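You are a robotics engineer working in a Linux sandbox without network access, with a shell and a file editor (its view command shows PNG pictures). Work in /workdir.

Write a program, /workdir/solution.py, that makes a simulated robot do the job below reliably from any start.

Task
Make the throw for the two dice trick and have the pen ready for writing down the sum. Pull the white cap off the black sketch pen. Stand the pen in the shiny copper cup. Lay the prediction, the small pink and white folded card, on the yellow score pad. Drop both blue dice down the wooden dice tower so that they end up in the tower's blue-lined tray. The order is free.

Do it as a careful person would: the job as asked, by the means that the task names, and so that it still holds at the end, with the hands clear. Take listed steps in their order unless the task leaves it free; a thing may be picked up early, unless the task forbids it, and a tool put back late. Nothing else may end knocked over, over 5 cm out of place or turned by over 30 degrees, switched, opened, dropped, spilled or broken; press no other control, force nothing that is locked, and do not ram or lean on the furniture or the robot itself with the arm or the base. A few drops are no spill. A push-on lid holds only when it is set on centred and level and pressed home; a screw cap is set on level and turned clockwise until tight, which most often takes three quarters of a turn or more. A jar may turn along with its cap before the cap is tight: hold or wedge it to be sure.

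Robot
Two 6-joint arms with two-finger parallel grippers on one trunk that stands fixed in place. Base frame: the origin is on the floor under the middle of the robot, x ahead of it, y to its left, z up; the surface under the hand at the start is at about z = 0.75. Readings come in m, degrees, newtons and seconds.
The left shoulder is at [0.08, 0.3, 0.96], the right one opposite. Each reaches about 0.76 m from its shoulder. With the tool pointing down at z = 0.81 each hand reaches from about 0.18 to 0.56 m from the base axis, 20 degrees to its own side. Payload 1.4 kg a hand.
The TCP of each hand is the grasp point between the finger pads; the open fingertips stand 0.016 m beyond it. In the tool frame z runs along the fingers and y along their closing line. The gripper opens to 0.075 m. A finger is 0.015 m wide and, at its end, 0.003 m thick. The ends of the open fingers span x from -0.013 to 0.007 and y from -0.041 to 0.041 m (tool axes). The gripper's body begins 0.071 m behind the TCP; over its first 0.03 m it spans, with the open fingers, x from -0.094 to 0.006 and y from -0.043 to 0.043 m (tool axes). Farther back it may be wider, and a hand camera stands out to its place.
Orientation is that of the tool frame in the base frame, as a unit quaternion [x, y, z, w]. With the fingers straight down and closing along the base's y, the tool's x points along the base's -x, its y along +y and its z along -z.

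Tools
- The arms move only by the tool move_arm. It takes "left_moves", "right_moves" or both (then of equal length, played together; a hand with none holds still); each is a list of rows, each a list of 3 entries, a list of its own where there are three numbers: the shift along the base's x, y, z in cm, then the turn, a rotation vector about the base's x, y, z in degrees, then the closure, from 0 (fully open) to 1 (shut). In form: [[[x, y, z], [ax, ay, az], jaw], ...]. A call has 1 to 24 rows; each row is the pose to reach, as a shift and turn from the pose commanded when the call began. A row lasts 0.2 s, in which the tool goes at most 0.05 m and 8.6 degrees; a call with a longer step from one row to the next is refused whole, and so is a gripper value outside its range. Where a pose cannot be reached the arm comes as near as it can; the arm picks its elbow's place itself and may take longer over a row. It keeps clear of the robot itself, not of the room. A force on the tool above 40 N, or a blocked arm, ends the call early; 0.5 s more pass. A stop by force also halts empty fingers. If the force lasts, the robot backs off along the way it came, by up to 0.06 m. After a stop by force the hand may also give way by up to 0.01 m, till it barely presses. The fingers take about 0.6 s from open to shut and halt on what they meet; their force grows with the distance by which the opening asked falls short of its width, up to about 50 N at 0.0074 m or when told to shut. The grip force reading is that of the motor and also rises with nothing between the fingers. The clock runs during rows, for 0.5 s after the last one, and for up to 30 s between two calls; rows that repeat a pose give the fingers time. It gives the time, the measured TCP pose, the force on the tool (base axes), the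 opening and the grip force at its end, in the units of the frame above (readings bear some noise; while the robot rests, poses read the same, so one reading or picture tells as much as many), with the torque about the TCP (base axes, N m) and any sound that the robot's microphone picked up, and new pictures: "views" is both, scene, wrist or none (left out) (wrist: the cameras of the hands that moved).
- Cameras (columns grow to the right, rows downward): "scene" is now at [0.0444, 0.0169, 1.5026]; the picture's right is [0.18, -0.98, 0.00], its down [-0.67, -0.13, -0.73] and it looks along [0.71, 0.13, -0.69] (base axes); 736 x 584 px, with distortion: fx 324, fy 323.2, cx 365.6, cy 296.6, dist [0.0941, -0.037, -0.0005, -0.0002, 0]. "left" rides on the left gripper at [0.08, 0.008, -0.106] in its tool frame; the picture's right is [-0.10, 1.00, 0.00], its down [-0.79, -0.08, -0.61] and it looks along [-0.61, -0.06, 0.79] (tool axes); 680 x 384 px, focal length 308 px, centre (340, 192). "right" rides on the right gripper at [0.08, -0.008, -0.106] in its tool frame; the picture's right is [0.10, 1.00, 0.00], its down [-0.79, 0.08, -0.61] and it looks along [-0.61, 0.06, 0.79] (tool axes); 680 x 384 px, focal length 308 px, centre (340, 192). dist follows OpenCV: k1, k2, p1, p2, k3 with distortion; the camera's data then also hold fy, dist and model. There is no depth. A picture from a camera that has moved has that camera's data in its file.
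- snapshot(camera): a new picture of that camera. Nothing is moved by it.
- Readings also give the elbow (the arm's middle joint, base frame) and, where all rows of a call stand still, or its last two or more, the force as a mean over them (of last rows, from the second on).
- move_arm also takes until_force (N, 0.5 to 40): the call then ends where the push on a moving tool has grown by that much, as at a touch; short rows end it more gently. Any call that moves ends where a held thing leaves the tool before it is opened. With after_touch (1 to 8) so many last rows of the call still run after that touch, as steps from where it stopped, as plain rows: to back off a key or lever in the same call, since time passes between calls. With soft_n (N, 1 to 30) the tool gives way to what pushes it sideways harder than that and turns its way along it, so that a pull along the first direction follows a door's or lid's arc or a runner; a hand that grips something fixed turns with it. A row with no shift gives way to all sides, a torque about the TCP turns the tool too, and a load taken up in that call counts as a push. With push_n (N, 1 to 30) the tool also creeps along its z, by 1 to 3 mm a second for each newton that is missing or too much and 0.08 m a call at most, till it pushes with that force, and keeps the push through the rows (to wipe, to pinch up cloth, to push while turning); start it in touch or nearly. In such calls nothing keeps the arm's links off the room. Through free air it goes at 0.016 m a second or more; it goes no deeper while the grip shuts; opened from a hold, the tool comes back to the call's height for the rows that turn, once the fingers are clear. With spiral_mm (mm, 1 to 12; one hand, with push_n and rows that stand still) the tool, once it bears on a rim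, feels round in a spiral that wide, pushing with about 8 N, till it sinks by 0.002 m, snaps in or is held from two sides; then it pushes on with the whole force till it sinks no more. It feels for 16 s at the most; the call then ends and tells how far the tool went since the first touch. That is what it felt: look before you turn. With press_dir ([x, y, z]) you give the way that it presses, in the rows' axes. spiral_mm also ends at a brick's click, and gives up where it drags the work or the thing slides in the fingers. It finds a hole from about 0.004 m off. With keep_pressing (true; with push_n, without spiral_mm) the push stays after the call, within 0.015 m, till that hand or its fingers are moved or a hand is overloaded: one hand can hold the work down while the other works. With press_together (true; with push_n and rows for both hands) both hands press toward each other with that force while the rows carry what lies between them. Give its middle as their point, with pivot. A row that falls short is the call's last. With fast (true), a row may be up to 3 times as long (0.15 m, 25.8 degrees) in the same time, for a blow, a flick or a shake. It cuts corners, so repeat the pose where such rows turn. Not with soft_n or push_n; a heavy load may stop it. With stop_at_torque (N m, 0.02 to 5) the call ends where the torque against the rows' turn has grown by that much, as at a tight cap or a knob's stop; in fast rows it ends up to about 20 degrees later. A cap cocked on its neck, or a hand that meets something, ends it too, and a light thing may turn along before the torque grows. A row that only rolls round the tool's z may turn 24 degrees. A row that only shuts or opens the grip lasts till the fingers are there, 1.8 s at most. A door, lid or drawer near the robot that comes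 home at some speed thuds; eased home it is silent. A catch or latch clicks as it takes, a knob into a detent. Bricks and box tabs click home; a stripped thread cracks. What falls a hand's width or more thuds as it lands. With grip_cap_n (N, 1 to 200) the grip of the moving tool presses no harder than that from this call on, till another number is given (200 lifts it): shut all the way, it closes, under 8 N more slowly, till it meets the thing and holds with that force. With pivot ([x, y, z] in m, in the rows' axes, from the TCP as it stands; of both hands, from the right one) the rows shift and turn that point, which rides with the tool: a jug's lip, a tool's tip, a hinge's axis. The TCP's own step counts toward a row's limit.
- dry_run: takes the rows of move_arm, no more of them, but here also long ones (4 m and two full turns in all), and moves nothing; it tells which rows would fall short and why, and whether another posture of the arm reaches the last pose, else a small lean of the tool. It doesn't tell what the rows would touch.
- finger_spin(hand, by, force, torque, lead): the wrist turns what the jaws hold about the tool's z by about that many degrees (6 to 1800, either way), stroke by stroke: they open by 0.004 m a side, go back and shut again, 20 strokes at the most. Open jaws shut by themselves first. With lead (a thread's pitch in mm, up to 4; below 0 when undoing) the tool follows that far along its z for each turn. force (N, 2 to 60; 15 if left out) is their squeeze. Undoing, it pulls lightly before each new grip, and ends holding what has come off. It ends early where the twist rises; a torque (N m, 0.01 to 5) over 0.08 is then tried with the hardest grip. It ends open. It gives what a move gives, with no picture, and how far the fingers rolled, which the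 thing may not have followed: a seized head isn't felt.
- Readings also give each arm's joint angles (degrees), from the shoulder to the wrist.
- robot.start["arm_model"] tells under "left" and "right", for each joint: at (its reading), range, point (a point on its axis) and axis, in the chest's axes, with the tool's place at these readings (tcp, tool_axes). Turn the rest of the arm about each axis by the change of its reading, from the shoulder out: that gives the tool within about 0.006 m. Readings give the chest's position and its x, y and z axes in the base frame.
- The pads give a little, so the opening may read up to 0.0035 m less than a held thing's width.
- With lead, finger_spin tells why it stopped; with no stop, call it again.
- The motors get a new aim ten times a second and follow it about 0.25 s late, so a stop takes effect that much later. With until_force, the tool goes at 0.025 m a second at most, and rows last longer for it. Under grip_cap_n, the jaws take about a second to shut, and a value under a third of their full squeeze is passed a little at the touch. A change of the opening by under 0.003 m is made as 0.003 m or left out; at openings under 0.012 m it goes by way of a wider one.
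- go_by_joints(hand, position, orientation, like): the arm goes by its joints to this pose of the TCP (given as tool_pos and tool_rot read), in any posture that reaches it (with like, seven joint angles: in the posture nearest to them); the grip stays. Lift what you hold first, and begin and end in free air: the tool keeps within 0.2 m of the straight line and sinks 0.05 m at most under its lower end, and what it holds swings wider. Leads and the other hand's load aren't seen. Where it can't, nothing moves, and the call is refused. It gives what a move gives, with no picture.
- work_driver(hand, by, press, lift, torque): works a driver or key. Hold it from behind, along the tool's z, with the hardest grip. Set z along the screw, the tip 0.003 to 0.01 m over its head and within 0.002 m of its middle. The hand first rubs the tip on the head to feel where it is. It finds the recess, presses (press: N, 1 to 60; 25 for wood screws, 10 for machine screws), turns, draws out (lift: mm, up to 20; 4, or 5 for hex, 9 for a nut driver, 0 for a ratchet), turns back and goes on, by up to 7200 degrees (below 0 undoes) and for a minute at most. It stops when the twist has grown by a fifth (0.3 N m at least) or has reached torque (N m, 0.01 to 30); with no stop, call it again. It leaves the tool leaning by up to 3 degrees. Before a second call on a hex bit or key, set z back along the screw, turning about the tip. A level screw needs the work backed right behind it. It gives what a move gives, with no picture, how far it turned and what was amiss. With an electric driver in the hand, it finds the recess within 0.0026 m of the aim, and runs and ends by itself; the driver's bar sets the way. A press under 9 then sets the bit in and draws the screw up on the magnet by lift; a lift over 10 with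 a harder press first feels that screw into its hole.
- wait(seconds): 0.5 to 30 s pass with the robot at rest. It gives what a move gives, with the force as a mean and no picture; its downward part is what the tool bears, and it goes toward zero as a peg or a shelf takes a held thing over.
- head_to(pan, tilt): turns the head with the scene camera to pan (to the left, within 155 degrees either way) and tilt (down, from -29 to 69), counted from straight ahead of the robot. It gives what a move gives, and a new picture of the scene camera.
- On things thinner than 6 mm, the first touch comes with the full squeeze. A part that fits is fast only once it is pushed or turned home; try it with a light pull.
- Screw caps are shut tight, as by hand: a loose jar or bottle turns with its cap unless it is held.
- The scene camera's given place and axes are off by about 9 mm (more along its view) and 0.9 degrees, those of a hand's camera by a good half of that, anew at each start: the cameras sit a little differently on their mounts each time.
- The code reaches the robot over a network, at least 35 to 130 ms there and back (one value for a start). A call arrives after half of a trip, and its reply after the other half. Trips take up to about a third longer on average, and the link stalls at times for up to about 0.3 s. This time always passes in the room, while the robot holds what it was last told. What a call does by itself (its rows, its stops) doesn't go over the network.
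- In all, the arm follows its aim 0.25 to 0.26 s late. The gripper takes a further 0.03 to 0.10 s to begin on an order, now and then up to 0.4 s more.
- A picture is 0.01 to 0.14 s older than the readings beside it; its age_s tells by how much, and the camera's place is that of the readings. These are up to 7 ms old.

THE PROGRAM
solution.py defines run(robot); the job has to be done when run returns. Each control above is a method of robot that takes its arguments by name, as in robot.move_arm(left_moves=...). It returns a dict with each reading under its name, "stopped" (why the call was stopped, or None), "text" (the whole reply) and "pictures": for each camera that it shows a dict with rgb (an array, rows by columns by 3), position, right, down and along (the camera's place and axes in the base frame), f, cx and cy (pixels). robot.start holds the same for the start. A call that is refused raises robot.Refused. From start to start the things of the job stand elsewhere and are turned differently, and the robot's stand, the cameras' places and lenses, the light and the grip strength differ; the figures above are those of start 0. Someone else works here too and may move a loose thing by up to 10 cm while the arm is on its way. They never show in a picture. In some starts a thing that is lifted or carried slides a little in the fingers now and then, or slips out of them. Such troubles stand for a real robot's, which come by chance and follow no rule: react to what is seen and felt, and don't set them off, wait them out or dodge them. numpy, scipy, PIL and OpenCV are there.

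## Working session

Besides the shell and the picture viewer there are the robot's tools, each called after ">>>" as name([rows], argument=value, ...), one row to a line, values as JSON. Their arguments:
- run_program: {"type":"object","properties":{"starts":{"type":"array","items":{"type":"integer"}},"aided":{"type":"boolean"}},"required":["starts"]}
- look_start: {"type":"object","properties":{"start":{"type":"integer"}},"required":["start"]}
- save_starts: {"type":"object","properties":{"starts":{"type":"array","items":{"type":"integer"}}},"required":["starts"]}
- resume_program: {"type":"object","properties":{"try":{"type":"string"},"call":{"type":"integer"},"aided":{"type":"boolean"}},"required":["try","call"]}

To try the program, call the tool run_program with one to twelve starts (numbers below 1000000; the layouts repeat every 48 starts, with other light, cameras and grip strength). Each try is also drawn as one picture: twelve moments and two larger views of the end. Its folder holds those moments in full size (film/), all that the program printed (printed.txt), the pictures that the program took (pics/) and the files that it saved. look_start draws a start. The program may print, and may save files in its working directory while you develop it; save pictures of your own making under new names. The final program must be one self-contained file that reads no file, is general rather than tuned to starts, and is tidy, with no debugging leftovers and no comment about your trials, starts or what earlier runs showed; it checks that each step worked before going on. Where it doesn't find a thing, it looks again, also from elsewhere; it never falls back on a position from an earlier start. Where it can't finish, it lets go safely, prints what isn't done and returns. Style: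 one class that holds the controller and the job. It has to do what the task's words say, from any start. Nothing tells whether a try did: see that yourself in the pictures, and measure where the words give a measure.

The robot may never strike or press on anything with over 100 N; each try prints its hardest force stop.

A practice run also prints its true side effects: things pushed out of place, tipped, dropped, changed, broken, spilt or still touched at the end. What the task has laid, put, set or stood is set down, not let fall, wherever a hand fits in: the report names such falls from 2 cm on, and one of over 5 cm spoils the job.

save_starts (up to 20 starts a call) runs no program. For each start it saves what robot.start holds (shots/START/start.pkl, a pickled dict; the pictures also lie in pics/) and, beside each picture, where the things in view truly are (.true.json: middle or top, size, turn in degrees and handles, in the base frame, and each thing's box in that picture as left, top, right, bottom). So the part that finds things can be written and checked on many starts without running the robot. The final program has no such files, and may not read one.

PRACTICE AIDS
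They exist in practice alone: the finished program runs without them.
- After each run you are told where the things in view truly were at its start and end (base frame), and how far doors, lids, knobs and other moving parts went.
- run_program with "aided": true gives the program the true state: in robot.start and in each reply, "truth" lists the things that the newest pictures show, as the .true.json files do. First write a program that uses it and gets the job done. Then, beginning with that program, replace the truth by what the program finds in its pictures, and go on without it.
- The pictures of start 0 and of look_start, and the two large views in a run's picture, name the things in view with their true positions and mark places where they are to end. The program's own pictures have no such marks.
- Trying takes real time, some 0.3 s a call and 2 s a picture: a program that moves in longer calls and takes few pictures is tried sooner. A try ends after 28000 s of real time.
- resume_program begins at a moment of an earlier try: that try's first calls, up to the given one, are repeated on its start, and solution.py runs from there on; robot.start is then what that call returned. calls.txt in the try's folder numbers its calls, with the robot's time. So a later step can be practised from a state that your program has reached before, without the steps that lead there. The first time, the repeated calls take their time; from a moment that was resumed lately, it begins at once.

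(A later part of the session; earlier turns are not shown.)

>>> run_program(starts=[33631,38401,38402,38403,38404,38405,38406,38407,38408])

```text
start 33631: the program ran to its end; ended at 626 s after 240 calls; force stops 0; side effects: none; picture: runs/062_start33631/film.png
truly, at the start (base frame, m): black sketch pen middle [0.395, 0.044, 0.755], turned -85.0 degrees; folded card middle [0.502, 0.285, 0.75], turned 42.0 degrees; score pad middle [0.595, 0.157, 0.754], turned -85.0 degrees; blue die middle [0.519, -0.141, 0.759], turned -136.0 degrees; dice tower middle [0.641, -0.325, 0.865], turned 69.0 degrees; blue die middle [0.662, -0.037, 0.759], turned -177.0 degrees; conjuring cup middle [0.416, 0.213, 0.79], turned 168.0 degrees; folded card leaf middle [0.507, 0.279, 0.764], turned to 0.3 degrees (shut -50.0, open 120.0); pen cap middle [0.39, 0.101, 0.755], turned -85.0 degrees; dice drawer middle [0.479, 0.5, 0.643], slid to 0.0 (shut 0.0, open 0.3); white die middle [0.585, 0.595, 0.758], turned -40.0 degrees; white die middle [0.55, 0.65, 0.758], turned -78.0 degrees; dice tray middle [0.395, 0.685, 0.769], turned -88.0 degrees; white die middle [0.615, 0.65, 0.758], turned -110.0 degrees
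truly, at the end (base frame, m): black sketch pen middle [0.415, 0.214, 0.818], turned -123.0 degrees; folded card middle [0.572, 0.152, 0.758], turned -125.0 degrees; score pad middle [0.595, 0.157, 0.754], turned -85.0 degrees; dice tower middle [0.639, -0.335, 0.865], turned 68.0 degrees; dice tray middle [0.395, 0.685, 0.769], turned -88.0 degrees; white die middle [0.55, 0.65, 0.758], turned -78.0 degrees; dice drawer middle [0.479, 0.5, 0.643], slid to 0.0 (shut 0.0, open 0.3); conjuring cup middle [0.416, 0.213, 0.79], turned 168.0 degrees
truly, parts that move: folded card leaf turns from -50 (shut) to 120 (open) degrees: 0.3 at the start, 0.3 to 2.5 on the way, 1 at the end; dice drawer slides from 0 (shut) to 300 (open) mm: 0 at the start, 0 to 0 on the way, 0 at the end; card box tongue turns from 0 (shut) to 95 (open) degrees: -7 at the start, -7 to -7 on the way, -7 at the end; card box flap turns from 0 (shut) to 90 (open) degrees: 37 at the start, 37 to 37 on the way, 37 at the end; paper drawer slides from 0 (shut) to 300 (open) mm: 0 at the start, 0 to 0 on the way, 0 at the end; number nine tile turns from 0 (shut) to 118 (open) degrees: -0 at the start, -0 to -0 on the way, -0 at the end; card box right tab turns from 90 (shut) to 95 (open) degrees: 80 at the start, 80 to 80 on the way, 80 at the end; number eight tile turns from 0 (shut) to 118 (open) degrees: -0 at the start, -0 to -0 on the way, -0 at the end
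Done: both dice down the tower, into its tray
Done: the tower in its place
Done: the card on the pad
Done: the cap off the pen and the pen in the cup

start 38401: the program ran to its end; ended at 751 s after 288 calls; force stops 0; side effects: none; picture: runs/062_start38401/film.png
truly, at the start (base frame, m): black sketch pen middle [0.395, 0.044, 0.755], turned -85.0 degrees; copper cup top [0.523, 0.268, 0.754], turned 41.0 degrees; folded card middle [0.425, 0.218, 0.75], turned -178.0 degrees; score pad middle [0.648, 0.022, 0.754], turned -123.0 degrees; blue die middle [0.395, -0.07, 0.759], turned 75.0 degrees; dice tower middle [0.677, -0.336, 0.865], turned 23.0 degrees; blue die middle [0.715, -0.148, 0.759], turned -17.0 degrees; folded card leaf middle [0.425, 0.225, 0.764], turned to 0.3 degrees (shut -50.0, open 120.0); conjuring cup middle [0.523, 0.268, 0.79], turned 41.0 degrees; pen cap middle [0.39, 0.101, 0.755], turned -85.0 degrees; dice drawer middle [0.479, 0.5, 0.643], slid to 0.0 (shut 0.0, open 0.3); white die middle [0.585, 0.595, 0.758], turned -40.0 degrees; white die middle [0.55, 0.65, 0.758], turned -78.0 degrees; dice tray middle [0.395, 0.685, 0.769], turned -88.0 degrees; white die middle [0.615, 0.65, 0.758], turned -110.0 degrees
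truly, at the end (base frame, m): black sketch pen middle [0.525, 0.271, 0.818], turned -120.0 degrees; copper cup top [0.523, 0.268, 0.754], turned 41.0 degrees; folded card middle [0.633, 0.016, 0.758], turned 131.0 degrees; score pad middle [0.648, 0.022, 0.754], turned -123.0 degrees; dice tower middle [0.671, -0.341, 0.865], turned 21.0 degrees; blue die middle [0.691, -0.416, 0.765], turned 29.0 degrees; dice tray middle [0.395, 0.685, 0.769], turned -88.0 degrees; paper drawer middle [0.479, -0.6, 0.643], slid to 0.0 (shut 0.0, open 0.3); white die middle [0.55, 0.65, 0.758], turned -78.0 degrees; dice drawer middle [0.479, 0.5, 0.643], slid to 0.0 (shut 0.0, open 0.3)
truly, parts that move: folded card leaf turns from -50 (shut) to 120 (open) degrees: 0.3 at the start, 0.3 to 4.9 on the way, 0.5 at the end; dice drawer slides from 0 (shut) to 300 (open) mm: 0 at the start, 0 to 0 on the way, 0 at the end; paper drawer slides from 0 (shut) to 300 (open) mm: 0 at the start, 0 to 0 on the way, 0 at the end; card box flap turns from 0 (shut) to 90 (open) degrees: 37 at the start, 37 to 37 on the way, 37 at the end; card box tongue turns from 0 (shut) to 95 (open) degrees: -7 at the start, -7 to -7 on the way, -7 at the end; card box right tab turns from 90 (shut) to 95 (open) degrees: 80 at the start, 80 to 80 on the way, 80 at the end; number nine tile turns from 0 (shut) to 118 (open) degrees: -0 at the start, -0 to -0 on the way, -0 at the end; number eight tile turns from 0 (shut) to 118 (open) degrees: -0 at the start, -0 to -0 on the way, -0 at the end
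Done: both dice down the tower, into its tray
Done: the tower in its place
Done: the card on the pad
Done: the cap off the pen and the pen in the cup

start 38402: the program ran to its end; ended at 604 s after 238 calls; force stops 0; side effects: none; picture: runs/062_start38402/film.png
truly, at the start (base frame, m): black sketch pen middle [0.395, 0.044, 0.755], turned -85.0 degrees; copper cup top [0.347, 0.203, 0.754], turned 158.0 degrees; folded card middle [0.425, 0.267, 0.75], turned -114.0 degrees; score pad middle [0.587, 0.186, 0.754], turned 137.0 degrees; blue die middle [0.475, -0.095, 0.759], turned 178.0 degrees; dice tower middle [0.617, -0.331, 0.865], turned 26.0 degrees; blue die middle [0.597, -0.015, 0.759], turned 23.0 degrees; folded card leaf middle [0.419, 0.27, 0.764], turned to 0.3 degrees (shut -50.0, open 120.0); conjuring cup middle [0.347, 0.203, 0.79], turned 158.0 degrees; pen cap middle [0.39, 0.101, 0.755], turned -85.0 degrees; dice drawer middle [0.479, 0.5, 0.643], slid to 0.0 (shut 0.0, open 0.3); white die middle [0.585, 0.595, 0.758], turned -40.0 degrees; white die middle [0.55, 0.65, 0.758], turned -78.0 degrees; dice tray middle [0.395, 0.685, 0.769], turned -88.0 degrees; white die middle [0.615, 0.65, 0.758], turned -110.0 degrees
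truly, at the end (base frame, m): black sketch pen middle [0.348, 0.209, 0.818], turned -137.0 degrees; folded card middle [0.584, 0.2, 0.758], turned 59.0 degrees; score pad middle [0.587, 0.186, 0.754], turned 137.0 degrees; blue die middle [0.603, -0.417, 0.765], turned 118.0 degrees; dice tower middle [0.608, -0.338, 0.865], turned 24.0 degrees; blue die middle [0.63, -0.376, 0.765], turned 43.0 degrees; dice tray middle [0.395, 0.685, 0.769], turned -88.0 degrees; conjuring cup middle [0.347, 0.203, 0.79], turned 158.0 degrees; white die middle [0.55, 0.65, 0.758], turned -78.0 degrees; dice drawer middle [0.479, 0.5, 0.643], slid to 0.0 (shut 0.0, open 0.3)
truly, parts that move: folded card leaf turns from -50 (shut) to 120 (open) degrees: 0.3 at the start, -0.4 to 0.9 on the way, 0.9 at the end; dice drawer slides from 0 (shut) to 300 (open) mm: 0 at the start, 0 to 0 on the way, 0 at the end; card box tongue turns from 0 (shut) to 95 (open) degrees: -7 at the start, -7 to -7 on the way, -7 at the end; card box flap turns from 0 (shut) to 90 (open) degrees: 37 at the start, 37 to 37 on the way, 37 at the end; paper drawer slides from 0 (shut) to 300 (open) mm: 0 at the start, 0 to 0 on the way, 0 at the end; card box right tab turns from 90 (shut) to 95 (open) degrees: 80 at the start, 80 to 80 on the way, 80 at the end; number nine tile turns from 0 (shut) to 118 (open) degrees: -0 at the start, -0 to -0 on the way, -0 at the end; number eight tile turns from 0 (shut) to 118 (open) degrees: -0 at the start, -0 to -0 on the way, -0 at the end
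Done: both dice down the tower, into its tray
Done: the tower in its place
Done: the card on the pad
Done: the cap off the pen and the pen in the cup

start 38403: the program ran to its end; ended at 466 s after 181 calls; force stops 0; side effects: none; picture: runs/062_start38403/film.png
truly, at the start (base frame, m): black sketch pen middle [0.395, 0.094, 0.755], turned -85.0 degrees; folded card middle [0.53, 0.216, 0.75], turned -170.0 degrees; score pad middle [0.664, 0.194, 0.754], turned 114.0 degrees; blue die middle [0.427, -0.042, 0.759], turned -93.0 degrees; dice tower middle [0.546, -0.247, 0.865], turned -133.0 degrees; blue die middle [0.56, 0.069, 0.759], turned -114.0 degrees; conjuring cup middle [0.444, 0.274, 0.79], turned -100.0 degrees; folded card leaf middle [0.529, 0.223, 0.764], turned to 0.3 degrees (shut -50.0, open 120.0); pen cap middle [0.39, 0.151, 0.755], turned -85.0 degrees; dice drawer middle [0.479, 0.55, 0.643], slid to 0.0 (shut 0.0, open 0.3); paper drawer middle [0.479, -0.55, 0.643], slid to 0.0 (shut 0.0, open 0.3); white die middle [0.585, 0.645, 0.758], turned -40.0 degrees
truly, at the end (base frame, m): black sketch pen middle [0.458, 0.294, 0.814], turned -122.0 degrees; folded card middle [0.662, 0.196, 0.758], turned 130.0 degrees; score pad middle [0.664, 0.194, 0.754], turned 114.0 degrees; blue die middle [0.572, -0.231, 0.765], turned -41.0 degrees; dice tower middle [0.546, -0.247, 0.865], turned -133.0 degrees; blue die middle [0.48, -0.23, 0.765], turned 133.0 degrees; dice tray middle [0.395, 0.735, 0.769], turned -88.0 degrees; conjuring cup middle [0.444, 0.274, 0.79], turned -100.0 degrees
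truly, parts that move: folded card leaf turns from -50 (shut) to 120 (open) degrees: 0.3 at the start, -2.1 to 4.8 on the way, -0.4 at the end; dice drawer slides from 0 (shut) to 300 (open) mm: 0 at the start, 0 to 0 on the way, 0 at the end; paper drawer slides from 0 (shut) to 300 (open) mm: 0 at the start, 0 to 0 on the way, 0 at the end; card box tongue turns from 0 (shut) to 95 (open) degrees: -7 at the start, -7 to -7 on the way, -7 at the end; card box flap turns from 0 (shut) to 90 (open) degrees: 37 at the start, 37 to 37 on the way, 37 at the end
Done: both dice down the tower, into its tray
Done: the tower in its place
Done: the card on the pad
Done: the cap off the pen and the pen in the cup

start 38404: the program ran to its end; ended at 441 s after 181 calls; force stops 0; side effects: none; picture: runs/062_start38404/film.png
truly, at the start (base frame, m): black sketch pen middle [0.345, 0.144, 0.755], turned -85.0 degrees; copper cup top [0.365, 0.37, 0.754], turned -45.0 degrees; folded card middle [0.444, 0.37, 0.75], turned 93.0 degrees; score pad middle [0.63, 0.17, 0.754], turned -108.0 degrees; blue die middle [0.494, -0.049, 0.759], turned -162.0 degrees; dice tower middle [0.566, -0.239, 0.865], turned -38.0 degrees; blue die middle [0.514, 0.031, 0.759], turned 93.0 degrees; conjuring cup middle [0.365, 0.37, 0.79], turned -45.0 degrees; folded card leaf middle [0.451, 0.371, 0.764], turned to 0.3 degrees (shut -50.0, open 120.0); pen cap middle [0.34, 0.201, 0.755], turned -85.0 degrees; paper drawer middle [0.429, -0.5, 0.643], slid to 0.0 (shut 0.0, open 0.3); card box tongue middle [0.794, -0.186, 0.769], turned to -7.0 degrees (shut 0.0, open 95.0); card box flap middle [0.793, -0.185, 0.758], turned to 37.0 degrees (shut 0.0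, open 90.0)
truly, at the end (base frame, m): black sketch pen middle [0.369, 0.393, 0.815], turned -99.0 degrees; copper cup top [0.364, 0.37, 0.754], turned -45.0 degrees; folded card middle [0.608, 0.17, 0.758], turned 101.0 degrees; score pad middle [0.63, 0.17, 0.754], turned -108.0 degrees; blue die middle [0.525, -0.262, 0.765], turned 180.0 degrees; dice tower middle [0.566, -0.239, 0.865], turned -38.0 degrees; blue die middle [0.587, -0.271, 0.765], turned -72.0 degrees; conjuring cup middle [0.364, 0.37, 0.79], turned -45.0 degrees; dice tray middle [0.345, 0.785, 0.769], turned -88.0 degrees; dice drawer middle [0.429, 0.6, 0.643], slid to 0.0 (shut 0.0, open 0.3); coin middle [0.46, -0.75, 0.751], turned -90.0 degrees; paper drawer middle [0.429, -0.5, 0.643], slid to 0.0 (shut 0.0, open 0.3); coin middle [0.485, -0.722, 0.751], turned -10.0 degrees; white die middle [0.5, 0.75, 0.758], turned -78.0 degrees; coin middle [0.472, -0.782, 0.751], turned -50.0 degrees; white die middle [0.535, 0.695, 0.758], turned -40.0 degrees
truly, parts that move: folded card leaf turns from -50 (shut) to 120 (open) degrees: 0.3 at the start, 0.3 to 1.8 on the way, 1 at the end; paper drawer slides from 0 (shut) to 300 (open) mm: 0 at the start, 0 to 0 on the way, 0 at the end; card box tongue turns from 0 (shut) to 95 (open) degrees: -7 at the start, -7 to -7 on the way, -7 at the end; card box flap turns from 0 (shut) to 90 (open) degrees: 37 at the start, 37 to 37 on the way, 37 at the end; dice drawer slides from 0 (shut) to 300 (open) mm: 0 at the start, 0 to 0 on the way, 0 at the end; number nine tile turns from 0 (shut) to 118 (open) degrees: -0 at the start, -0 to -0 on the way, -0 at the end; number eight tile turns from 0 (shut) to 118 (open) degrees: -0 at the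 start, -0 to -0 on the way, -0 at the end; dice cage turns from 0 (shut) to 180 (open) degrees: 0 at the start, 0 to 0 on the way, 0 at the end
Done: both dice down the tower, into its tray
Done: the tower in its place
Done: the card on the pad
Done: the cap off the pen and the pen in the cup

start 38405: the program ran to its end; ended at 505 s after 203 calls; force stops 0; side effects: none; picture: runs/062_start38405/film.png
truly, at the start (base frame, m): black sketch pen middle [0.395, 0.044, 0.755], turned -85.0 degrees; folded card middle [0.49, 0.09, 0.75], turned -155.0 degrees; score pad middle [0.635, 0.203, 0.754], turned 90.0 degrees; blue die middle [0.458, -0.056, 0.759], turned 126.0 degrees; dice tower middle [0.601, -0.247, 0.865], turned -107.0 degrees; blue die middle [0.653, -0.044, 0.759], turned -161.0 degrees; conjuring cup middle [0.389, 0.186, 0.79], turned 121.0 degrees; pen cap middle [0.39, 0.101, 0.755], turned -85.0 degrees; folded card leaf middle [0.487, 0.096, 0.764], turned to 0.3 degrees (shut -50.0, open 120.0); dice drawer middle [0.479, 0.5, 0.643], slid to 0.0 (shut 0.0, open 0.3); white die middle [0.585, 0.595, 0.758], turned -40.0 degrees; paper drawer middle [0.479, -0.6, 0.643], slid to 0.0 (shut 0.0, open 0.3); dice tray middle [0.395, 0.685, 0.769], turned -88.0 degrees; white die middle [0.615, 0.65, 0.758], turned -110.0 degrees
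truly, at the end (base frame, m): black sketch pen middle [0.389, 0.19, 0.818], turned 97.0 degrees; folded card middle [0.64, 0.195, 0.758], turned 127.0 degrees; score pad middle [0.635, 0.203, 0.754], turned 90.0 degrees; blue die middle [0.515, -0.26, 0.765], turned -25.0 degrees; dice tower middle [0.601, -0.247, 0.865], turned -107.0 degrees; blue die middle [0.484, -0.234, 0.765], turned 166.0 degrees; dice tray middle [0.395, 0.685, 0.769], turned -88.0 degrees; white die middle [0.55, 0.65, 0.758], turned -78.0 degrees; dice drawer middle [0.479, 0.5, 0.643], slid to 0.0 (shut 0.0, open 0.3); white die middle [0.585, 0.595, 0.758], turned -40.0 degrees
truly, parts that move: folded card leaf turns from -50 (shut) to 120 (open) degrees: 0.3 at the start, 0.3 to 3.3 on the way, 0.6 at the end; dice drawer slides from 0 (shut) to 300 (open) mm: 0 at the start, 0 to 0 on the way, 0 at the end; paper drawer slides from 0 (shut) to 300 (open) mm: 0 at the start, 0 to 0 on the way, 0 at the end; card box tongue turns from 0 (shut) to 95 (open) degrees: -7 at the start, -7 to -7 on the way, -7 at the end; card box flap turns from 0 (shut) to 90 (open) degrees: 37 at the start, 37 to 37 on the way, 37 at the end; number nine tile turns from 0 (shut) to 118 (open) degrees: -0 at the start, -0 to -0 on the way, -0 at the end
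Setback: the first die has been moved
Done: both dice down the tower, into its tray
Done: the tower in its place
Done: the card on the pad
Done: the cap off the pen and the pen in the cup

start 38406: the program ran to its end; ended at 455 s after 176 calls; force stops 0; side effects: none; picture: runs/062_start38406/film.png
truly, at the start (base frame, m): black sketch pen middle [0.345, 0.094, 0.755], turned -85.0 degrees; copper cup top [0.372, 0.309, 0.754], turned 179.0 degrees; folded card middle [0.454, 0.382, 0.75], turned -36.0 degrees; score pad middle [0.616, 0.179, 0.754], turned -93.0 degrees; blue die middle [0.366, -0.062, 0.759], turned -11.0 degrees; dice tower middle [0.602, -0.287, 0.865], turned 19.0 degrees; blue die middle [0.499, 0.021, 0.759], turned 2.0 degrees; conjuring cup middle [0.372, 0.309, 0.79], turned 179.0 degrees; folded card leaf middle [0.45, 0.376, 0.764], turned to 0.3 degrees (shut -50.0, open 120.0); pen cap middle [0.34, 0.151, 0.755], turned -85.0 degrees; dice drawer middle [0.429, 0.55, 0.643], slid to 0.0 (shut 0.0, open 0.3); paper drawer middle [0.429, -0.55, 0.643], slid to 0.0 (shut 0.0, open 0.3); white die middle [0.535, 0.645, 0.758], turned -40.0 degrees; card box tongue middle [0.794, -0.236, 0.769], turned to -7.0 degrees (shut 0.0, open 95.0); card box flap middle [0.793, -0.235, 0.758], turned to 37.0 degrees (shut 0.0, open 90.0); card box middle [0.824, -0.277, 0.76], turned -144.0 degrees
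truly, at the end (base frame, m): black sketch pen middle [0.371, 0.309, 0.818], turned -98.0 degrees; folded card middle [0.607, 0.192, 0.758], turned -2.0 degrees; score pad middle [0.616, 0.179, 0.754], turned -93.0 degrees; blue die middle [0.631, -0.376, 0.765], turned -111.0 degrees; dice tower middle [0.602, -0.287, 0.865], turned 19.0 degrees; blue die middle [0.62, -0.318, 0.765], turned -173.0 degrees; dice tray middle [0.345, 0.735, 0.769], turned -88.0 degrees; conjuring cup middle [0.372, 0.309, 0.79], turned 179.0 degrees; paper drawer middle [0.429, -0.55, 0.643], slid to 0.0 (shut 0.0, open 0.3); dice drawer middle [0.429, 0.55, 0.643], slid to 0.0 (shut 0.0, open 0.3); white die middle [0.5, 0.7, 0.758], turned -78.0 degrees; coin middle [0.46, -0.8, 0.751], turned -90.0 degrees; coin middle [0.485, -0.772, 0.751], turned -10.0 degrees; white die middle [0.535, 0.645, 0.758], turned -40.0 degrees
truly, parts that move: folded card leaf turns from -50 (shut) to 120 (open) degrees: 0.3 at the start, 0.3 to 1.6 on the way, 0.8 at the end; dice drawer slides from 0 (shut) to 300 (open) mm: 0 at the start, 0 to 0 on the way, 0 at the end; paper drawer slides from 0 (shut) to 300 (open) mm: 0 at the start, 0 to 0 on the way, 0 at the end; card box tongue turns from 0 (shut) to 95 (open) degrees: -7 at the start, -7 to -7 on the way, -7 at the end; card box flap turns from 0 (shut) to 90 (open) degrees: 37 at the start, 37 to 37 on the way, 37 at the end; dice cage turns from 0 (shut) to 180 (open) degrees: 0 at the start, 0 to 0 on the way, 0 at the end; card box right tab turns from 90 (shut) to 95 (open) degrees: 80 at the start, 80 to 80 on the way, 80 at the end
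Done: both dice down the tower, into its tray
Done: the tower in its place
Done: the card on the pad
Done: the cap off the pen and the pen in the cup

start 38407: the program ran to its end; ended at 483 s after 204 calls; force stops 0; side effects: none; picture: runs/062_start38407/film.png
truly, at the start (base frame, m): black sketch pen middle [0.395, 0.144, 0.755], turned -85.0 degrees; folded card middle [0.513, 0.369, 0.75], turned 49.0 degrees; score pad middle [0.617, 0.191, 0.754], turned -147.0 degrees; blue die middle [0.381, 0.002, 0.759], turned 88.0 degrees; dice tower middle [0.61, -0.076, 0.865], turned -69.0 degrees; blue die middle [0.649, 0.075, 0.759], turned 141.0 degrees; conjuring cup middle [0.326, 0.344, 0.79], turned 88.0 degrees; pen cap middle [0.39, 0.201, 0.755], turned -85.0 degrees; folded card leaf middle [0.518, 0.364, 0.764], turned to 0.3 degrees (shut -50.0, open 120.0); paper drawer middle [0.479, -0.5, 0.643], slid to 0.0 (shut 0.0, open 0.3)
truly, at the end (base frame, m): black sketch pen middle [0.335, 0.366, 0.815], turned -100.0 degrees; folded card middle [0.619, 0.215, 0.758], turned -15.0 degrees; score pad middle [0.617, 0.191, 0.754], turned -147.0 degrees; blue die middle [0.572, -0.062, 0.765], turned -79.0 degrees; dice tower middle [0.61, -0.076, 0.865], turned -69.0 degrees; blue die middle [0.516, -0.13, 0.765], turned -170.0 degrees; conjuring cup middle [0.326, 0.344, 0.79], turned 88.0 degrees; dice tray middle [0.395, 0.785, 0.769], turned -88.0 degrees; pen cap middle [0.332, 0.196, 0.755], turned -141.0 degrees
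truly, parts that move: folded card leaf turns from -50 (shut) to 120 (open) degrees: 0.3 at the start, -2.3 to 4.9 on the way, 0.6 at the end; paper drawer slides from 0 (shut) to 300 (open) mm: 0 at the start, 0 to 0 on the way, 0 at the end; card box tongue turns from 0 (shut) to 95 (open) degrees: -7 at the start, -7 to -7 on the way, -7 at the end; card box flap turns from 0 (shut) to 90 (open) degrees: 37 at the start, 37 to 37 on the way, 37 at the end; card box right tab turns from 90 (shut) to 95 (open) degrees: 80 at the start, 80 to 80 on the way, 80 at the end; dice drawer slides from 0 (shut) to 300 (open) mm: 0 at the start, 0 to 0 on the way, 0 at the end; dice cage turns from 0 (shut) to 180 (open) degrees: 0 at the start, 0 to 0 on the way, 0 at the end; number nine tile turns from 0 (shut) to 118 (open) degrees: -0 at the start, -0 to -0 on the way, -0 at the end
Setback: the card has been moved
Done: both dice down the tower, into its tray
Done: the tower in its place
Done: the card on the pad
Done: the cap off the pen and the pen in the cup

start 38408: the program ran to its end; ended at 577 s after 225 calls; force stops 0; side effects: none; picture: runs/062_start38408/film.png
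truly, at the start (base frame, m): black sketch pen middle [0.395, 0.094, 0.755], turned -85.0 degrees; copper cup top [0.367, 0.293, 0.754], turned 163.0 degrees; folded card middle [0.511, 0.355, 0.75], turned -120.0 degrees; score pad middle [0.644, 0.109, 0.754], turned 100.0 degrees; blue die middle [0.519, -0.091, 0.759], turned -17.0 degrees; dice tower middle [0.672, -0.285, 0.865], turned -179.0 degrees; blue die middle [0.565, -0.002, 0.759], turned -133.0 degrees; conjuring cup middle [0.367, 0.293, 0.79], turned 163.0 degrees; folded card leaf middle [0.505, 0.358, 0.764], turned to 0.3 degrees (shut -50.0, open 120.0); pen cap middle [0.39, 0.151, 0.755], turned -85.0 degrees; paper drawer middle [0.479, -0.55, 0.643], slid to 0.0 (shut 0.0, open 0.3); dice drawer middle [0.479, 0.55, 0.643], slid to 0.0 (shut 0.0, open 0.3); white die middle [0.585, 0.645, 0.758], turned -40.0 degrees; card box right tab middle [0.824, -0.256, 0.76], turned to 80.0 degrees (shut 90.0, open 95.0)
truly, at the end (base frame, m): black sketch pen middle [0.366, 0.292, 0.818], turned -100.0 degrees; folded card middle [0.654, 0.103, 0.758], turned 147.0 degrees; score pad middle [0.644, 0.109, 0.754], turned 100.0 degrees; dice tower middle [0.668, -0.287, 0.865], turned 180.0 degrees; blue die middle [0.654, -0.173, 0.765], turned 86.0 degrees; dice tray middle [0.395, 0.735, 0.769], turned -88.0 degrees; conjuring cup middle [0.367, 0.293, 0.79], turned 163.0 degrees; dice drawer middle [0.479, 0.55, 0.643], slid to 0.0 (shut 0.0, open 0.3); paper drawer middle [0.479, -0.55, 0.643], slid to 0.0 (shut 0.0, open 0.3)
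truly, parts that move: folded card leaf turns from -50 (shut) to 120 (open) degrees: 0.3 at the start, 0.2 to 4.7 on the way, 0.8 at the end; paper drawer slides from 0 (shut) to 300 (open) mm: 0 at the start, 0 to 0 on the way, 0 at the end; dice drawer slides from 0 (shut) to 300 (open) mm: 0 at the start, 0 to 0 on the way, 0 at the end; card box right tab turns from 90 (shut) to 95 (open) degrees: 80 at the start, 80 to 80 on the way, 80 at the end; card box tongue turns from 0 (shut) to 95 (open) degrees: -7 at the start, -7 to -7 on the way, -7 at the end; card box flap turns from 0 (shut) to 90 (open) degrees: 37 at the start, 37 to 37 on the way, 37 at the end; number nine tile turns from 0 (shut) to 118 (open) degrees: -0 at the start, -0 to -0 on the way, -0 at the end; number eight tile turns from 0 (shut) to 118 (open) degrees: -0 at the start, -0 to -0 on the way, -0 at the end
Done: both dice down the tower, into its tray
Done: the tower in its place
Done: the card on the pad
Done: the cap off the pen and the pen in the cup
```

```bash
cd /workdir; cat dev/ends.py; cat dev/pm.py; ls runs/062_start33631 runs/062_start33631/film; ls runs/062_start33631/pics | tail -20
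```

```text
import sys,glob,cv2,numpy as np
rows=[]
for d in sorted(glob.glob(f'/workdir/runs/{sys.argv[1]}_start*')):
    s=d.split('start')[1]
    if len(sys.argv)>2 and s not in sys.argv[2:]: continue
    f=sorted(glob.glob(d+'/film/11_*.png'))[0];im=cv2.imread(f)
    h,w=im.shape[:2];c=im[int(h*.33):int(h*.66),int(w*.30):int(w*.80)]
    c=cv2.resize(c,None,fx=3.4,fy=3.4,interpolation=cv2.INTER_CUBIC);c=np.clip(255*(c/255.)**.75,0,255).astype(np.uint8)
    cv2.putText(c,s,(5,25),0,.9,(0,255,255),2);rows.append(c)
cv2.imwrite('/workdir/view/ends.png',np.vstack(rows));print(np.vstack(rows).shape)
"""usage: pm.py rundir n n n ... ; montage of the program's pictures"""
import cv2,numpy as np,sys,glob
d=glob.glob(f'/workdir/runs/*{sys.argv[1]}')[-1] if '_' not in sys.argv[1] else '/workdir/runs/'+sys.argv[1]
ims=[]
for n in sys.argv[2:]:
    f=glob.glob(f'{d}/pics/{int(n):03d}_*.png')[0];im=cv2.imread(f)
    if 'scene' in f: im=cv2.resize(im[130:412,130:630],(680,384),interpolation=cv2.INTER_CUBIC)
    cv2.putText(im,f.split('/')[-1],(5,18),0,.6,(0,255,255),2);ims.append(im)
while len(ims)%2: ims.append(np.zeros_like(ims[0]))
cv2.imwrite('/workdir/view/a.png',np.vstack([np.hstack(ims[i:i+2]) for i in range(0,len(ims),2)]))
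runs/062_start33631:
calls.txt
film
film.png
pics
printed.txt
solution.py

runs/062_start33631/film:
00_0s.png
01_55s.png
02_86s.png
03_140s.png
04_189s.png
05_267s.png
06_341s.png
07_418s.png
08_462s.png
09_518s.png
10_584s.png
11_626s.png
217_scene.json
217_scene.png
222_right.json
222_right.png
226_left.json
226_left.png
234_left.json
234_left.png
243_left.json
243_left.png
254_left.json
254_left.png
255_scene.json
255_scene.png
262_left.json
262_left.png
263_scene.json
263_scene.png
269_scene.json
269_scene.png
```

```bash
cd /workdir; python3 dev/ends.py 062 33631 38401 38408; ls -la view/ends.png
```

```text
(1347, 1088, 3)
-rw-r--r-- 1 agent agent 1317960 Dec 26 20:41 view/ends.png
```

View /workdir/view/ends.png

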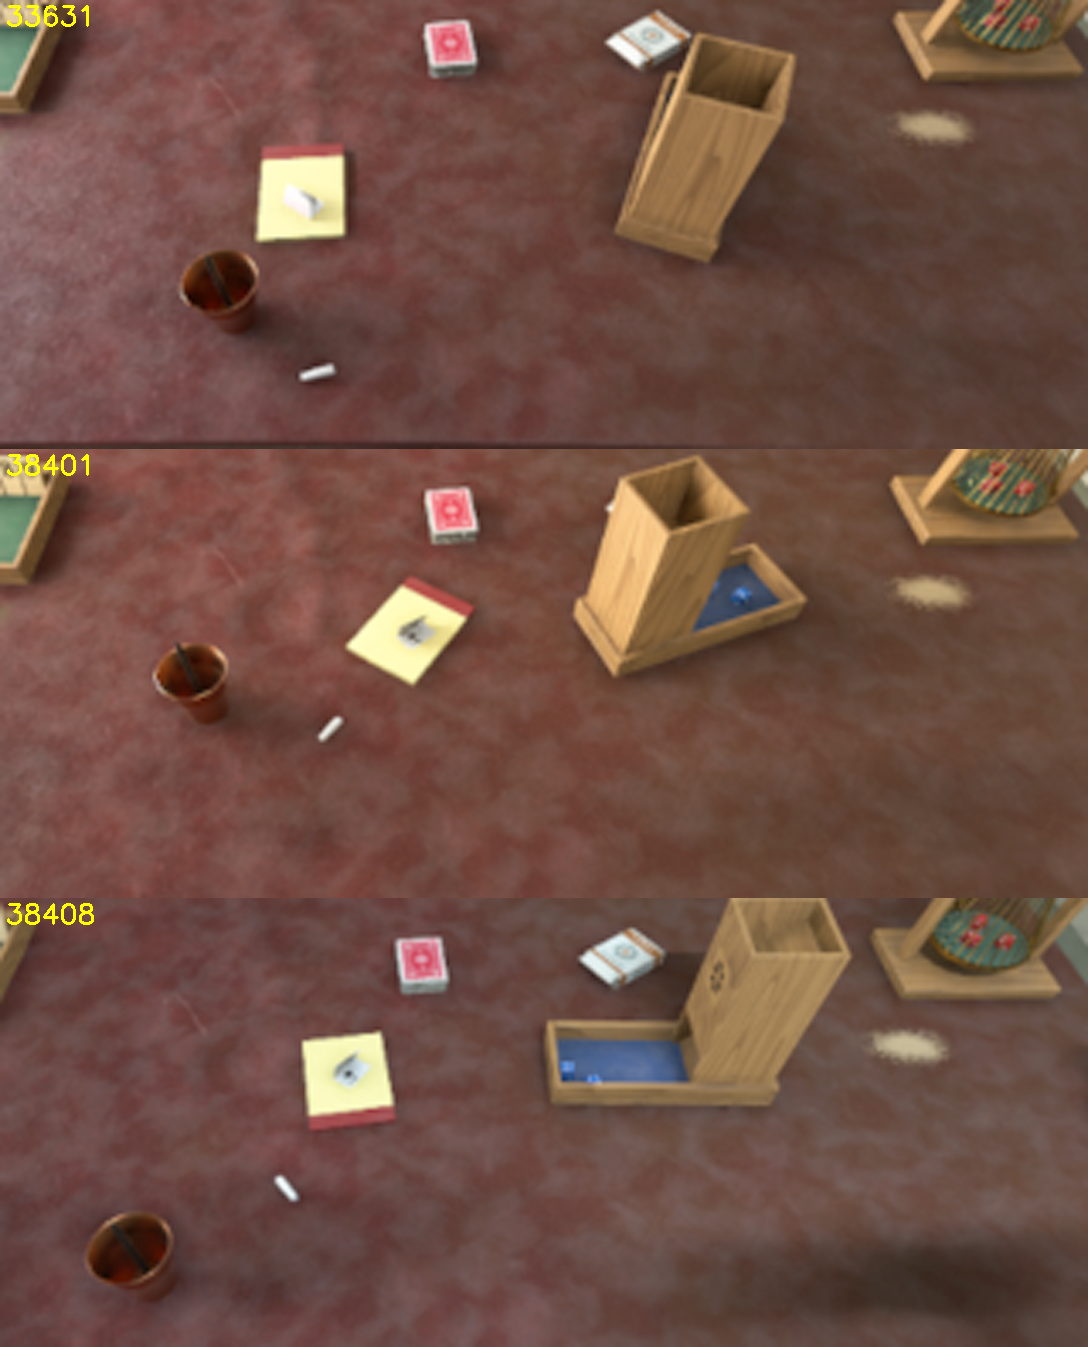

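```bash
cd /workdir; ls runs/062_start33631/pics | grep png | tr '\n' ' '; echo; ls runs/062_start38401/pics | grep png | tr '\n' ' '
```

```text
000_left.png 000_right.png 000_scene.png 004_scene.png 005_scene.png 008_left.png 010_left.png 017_right.png 019_right.png 023_scene.png 027_right.png 029_scene.png 033_right.png 034_scene.png 046_right.png 047_scene.png 050_scene.png 054_right.png 055_scene.png 063_left.png 064_scene.png 067_left.png 068_scene.png 074_left.png 075_scene.png 082_left.png 083_scene.png 100_scene.png 104_right.png 105_scene.png 112_left.png 113_scene.png 116_left.png 117_scene.png 122_left.png 123_scene.png 129_left.png 130_scene.png 146_scene.png 150_right.png 153_right.png 154_scene.png 157_right.png 158_scene.png 168_right.png 169_scene.png 171_scene.png 173_left.png 174_scene.png 177_left.png 178_scene.png 183_left.png 184_scene.png 190_left.png 191_scene.png 197_left.png 198_scene.png 204_scene.png 206_left.png 207_scene.png 212_right.png 213_scene.png 216_right.png 217_scene.png 222_right.png 226_left.png 234_left.png 243_left.png 254_left.png 255_scene.png 262_left.png 263_scene.png 269_scene.png 
000_left.png 000_right.png 000_scene.png 004_scene.png 005_scene.png 008_left.png 010_left.png 017_right.png 019_right.png 022_scene.png 026_right.png 028_scene.png 034_right.png 035_scene.png 047_right.png 048_scene.png 051_scene.png 055_right.png 056_scene.png 064_left.png 065_scene.png 068_left.png 069_scene.png 075_left.png 076_scene.png 081_left.png 082_scene.png 096_scene.png 100_right.png 101_scene.png 106_right.png 107_scene.png 117_scene.png 121_right.png 122_scene.png 125_right.png 126_scene.png 131_right.png 132_scene.png 137_right.png 145_scene.png 149_right.png 150_scene.png 156_left.png 157_scene.png 162_left.png 163_scene.png 168_left.png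 169_scene.png 176_left.png 177_scene.png 190_scene.png 193_right.png 197_right.png 198_scene.png 202_right.png 203_scene.png 212_right.png 213_scene.png 215_scene.png 217_left.png 218_scene.png 221_left.png 222_scene.png 226_left.png 227_scene.png 232_left.png 233_scene.png 240_left.png 241_scene.png 247_scene.png 250_left.png 252_left.png 253_scene.png 258_right.png 259_scene.png 262_right.png 263_scene.png 268_right.png 272_left.png 281_left.png 290_left.png 300_left.png 301_scene.png 306_left.png 307_scene.png 313_scene.png 316_left.png 
```

```bash
cd /workdir; python3 dev/pm.py 062_start33631 112 122 129 130; cp view/a.png view/b.png; python3 dev/pm.py 062_start38401 168 176 177 190; python3 -c "
import cv2,numpy as np
a=cv2.imread('view/b.png');b=cv2.imread('view/a.png');cv2.imwrite('view/c.png',np.vstack([a,b]))"
```

```text
(no output)
```

View /workdir/view/c.png

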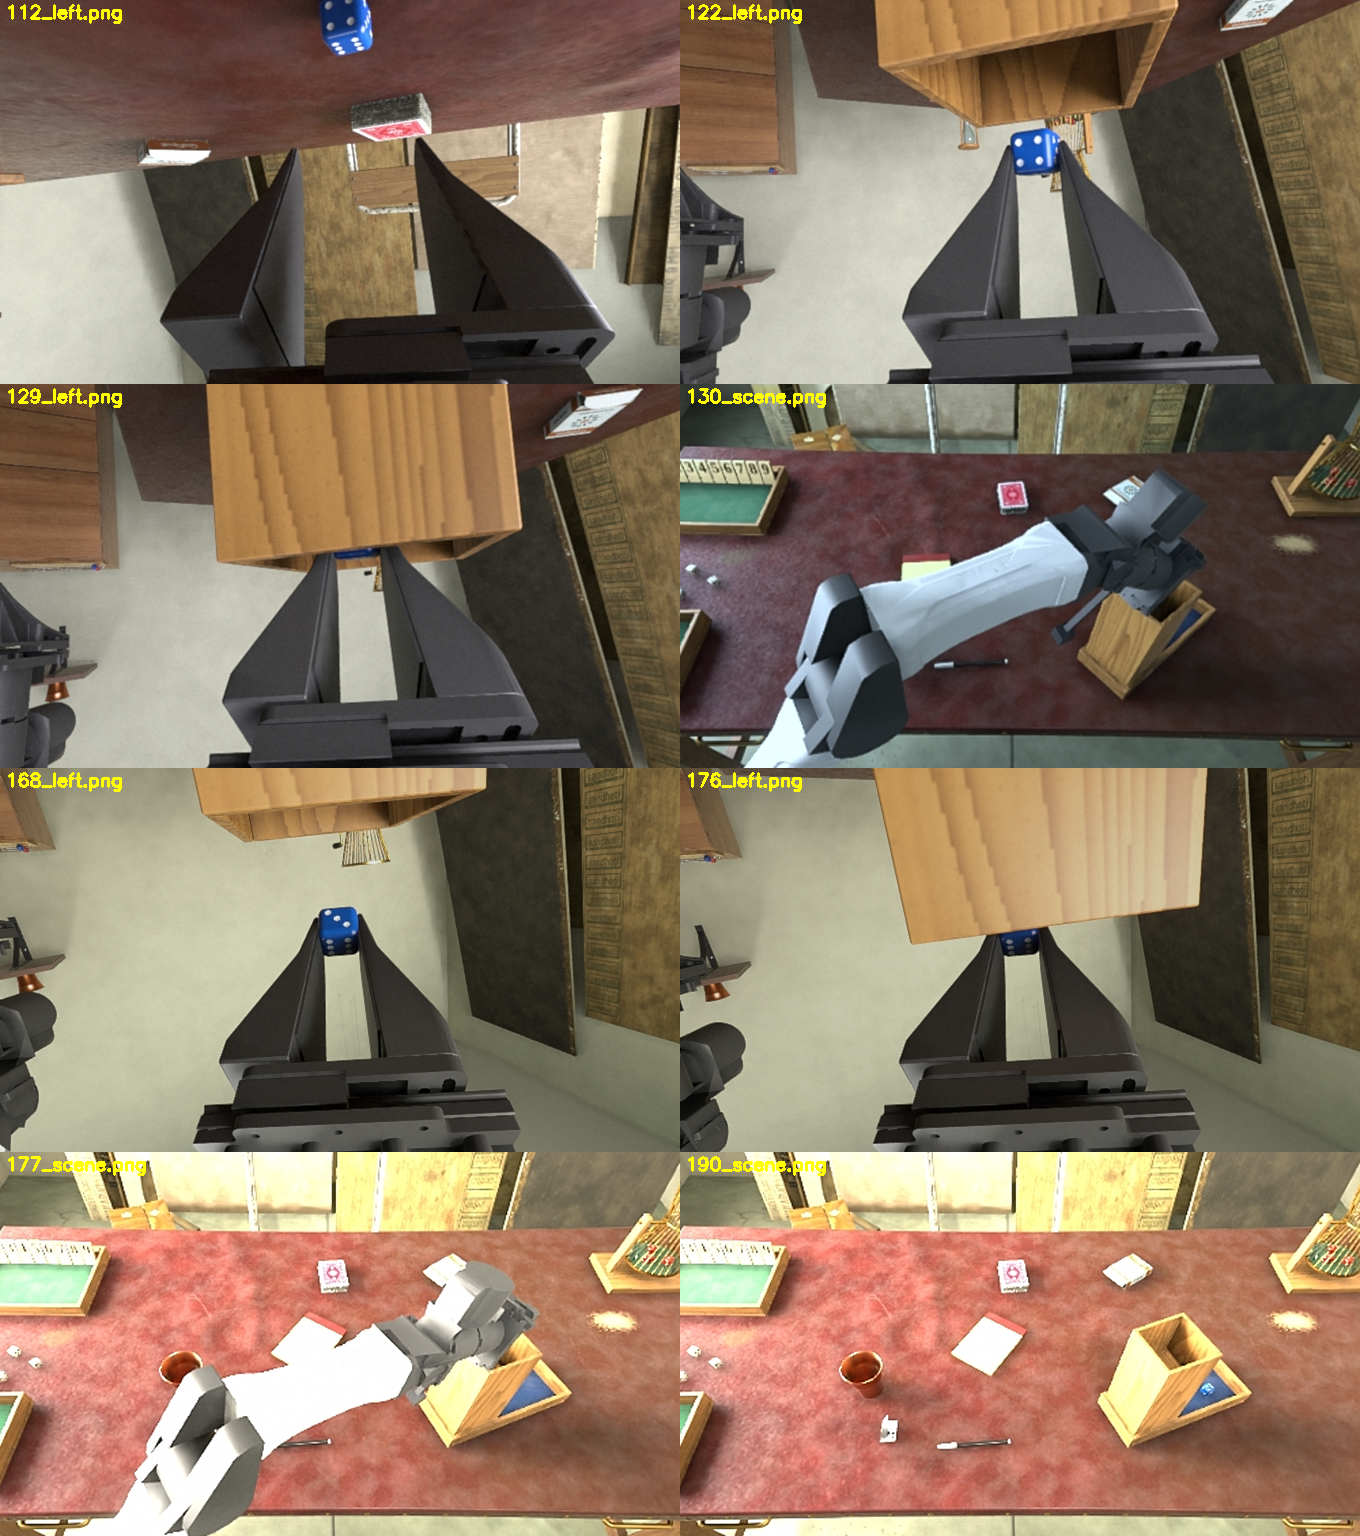

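```bash
cd /workdir; python3 dev/pm.py 062_start33631 146 150 153 157; cp view/a.png view/b.png; python3 dev/pm.py 062_start38401 193 197; python3 -c "
import cv2,numpy as np
a=cv2.imread('view/b.png');b=cv2.imread('view/a.png');cv2.imwrite('view/c.png',np.vstack([a,b]))"
```

```text
(no output)
```

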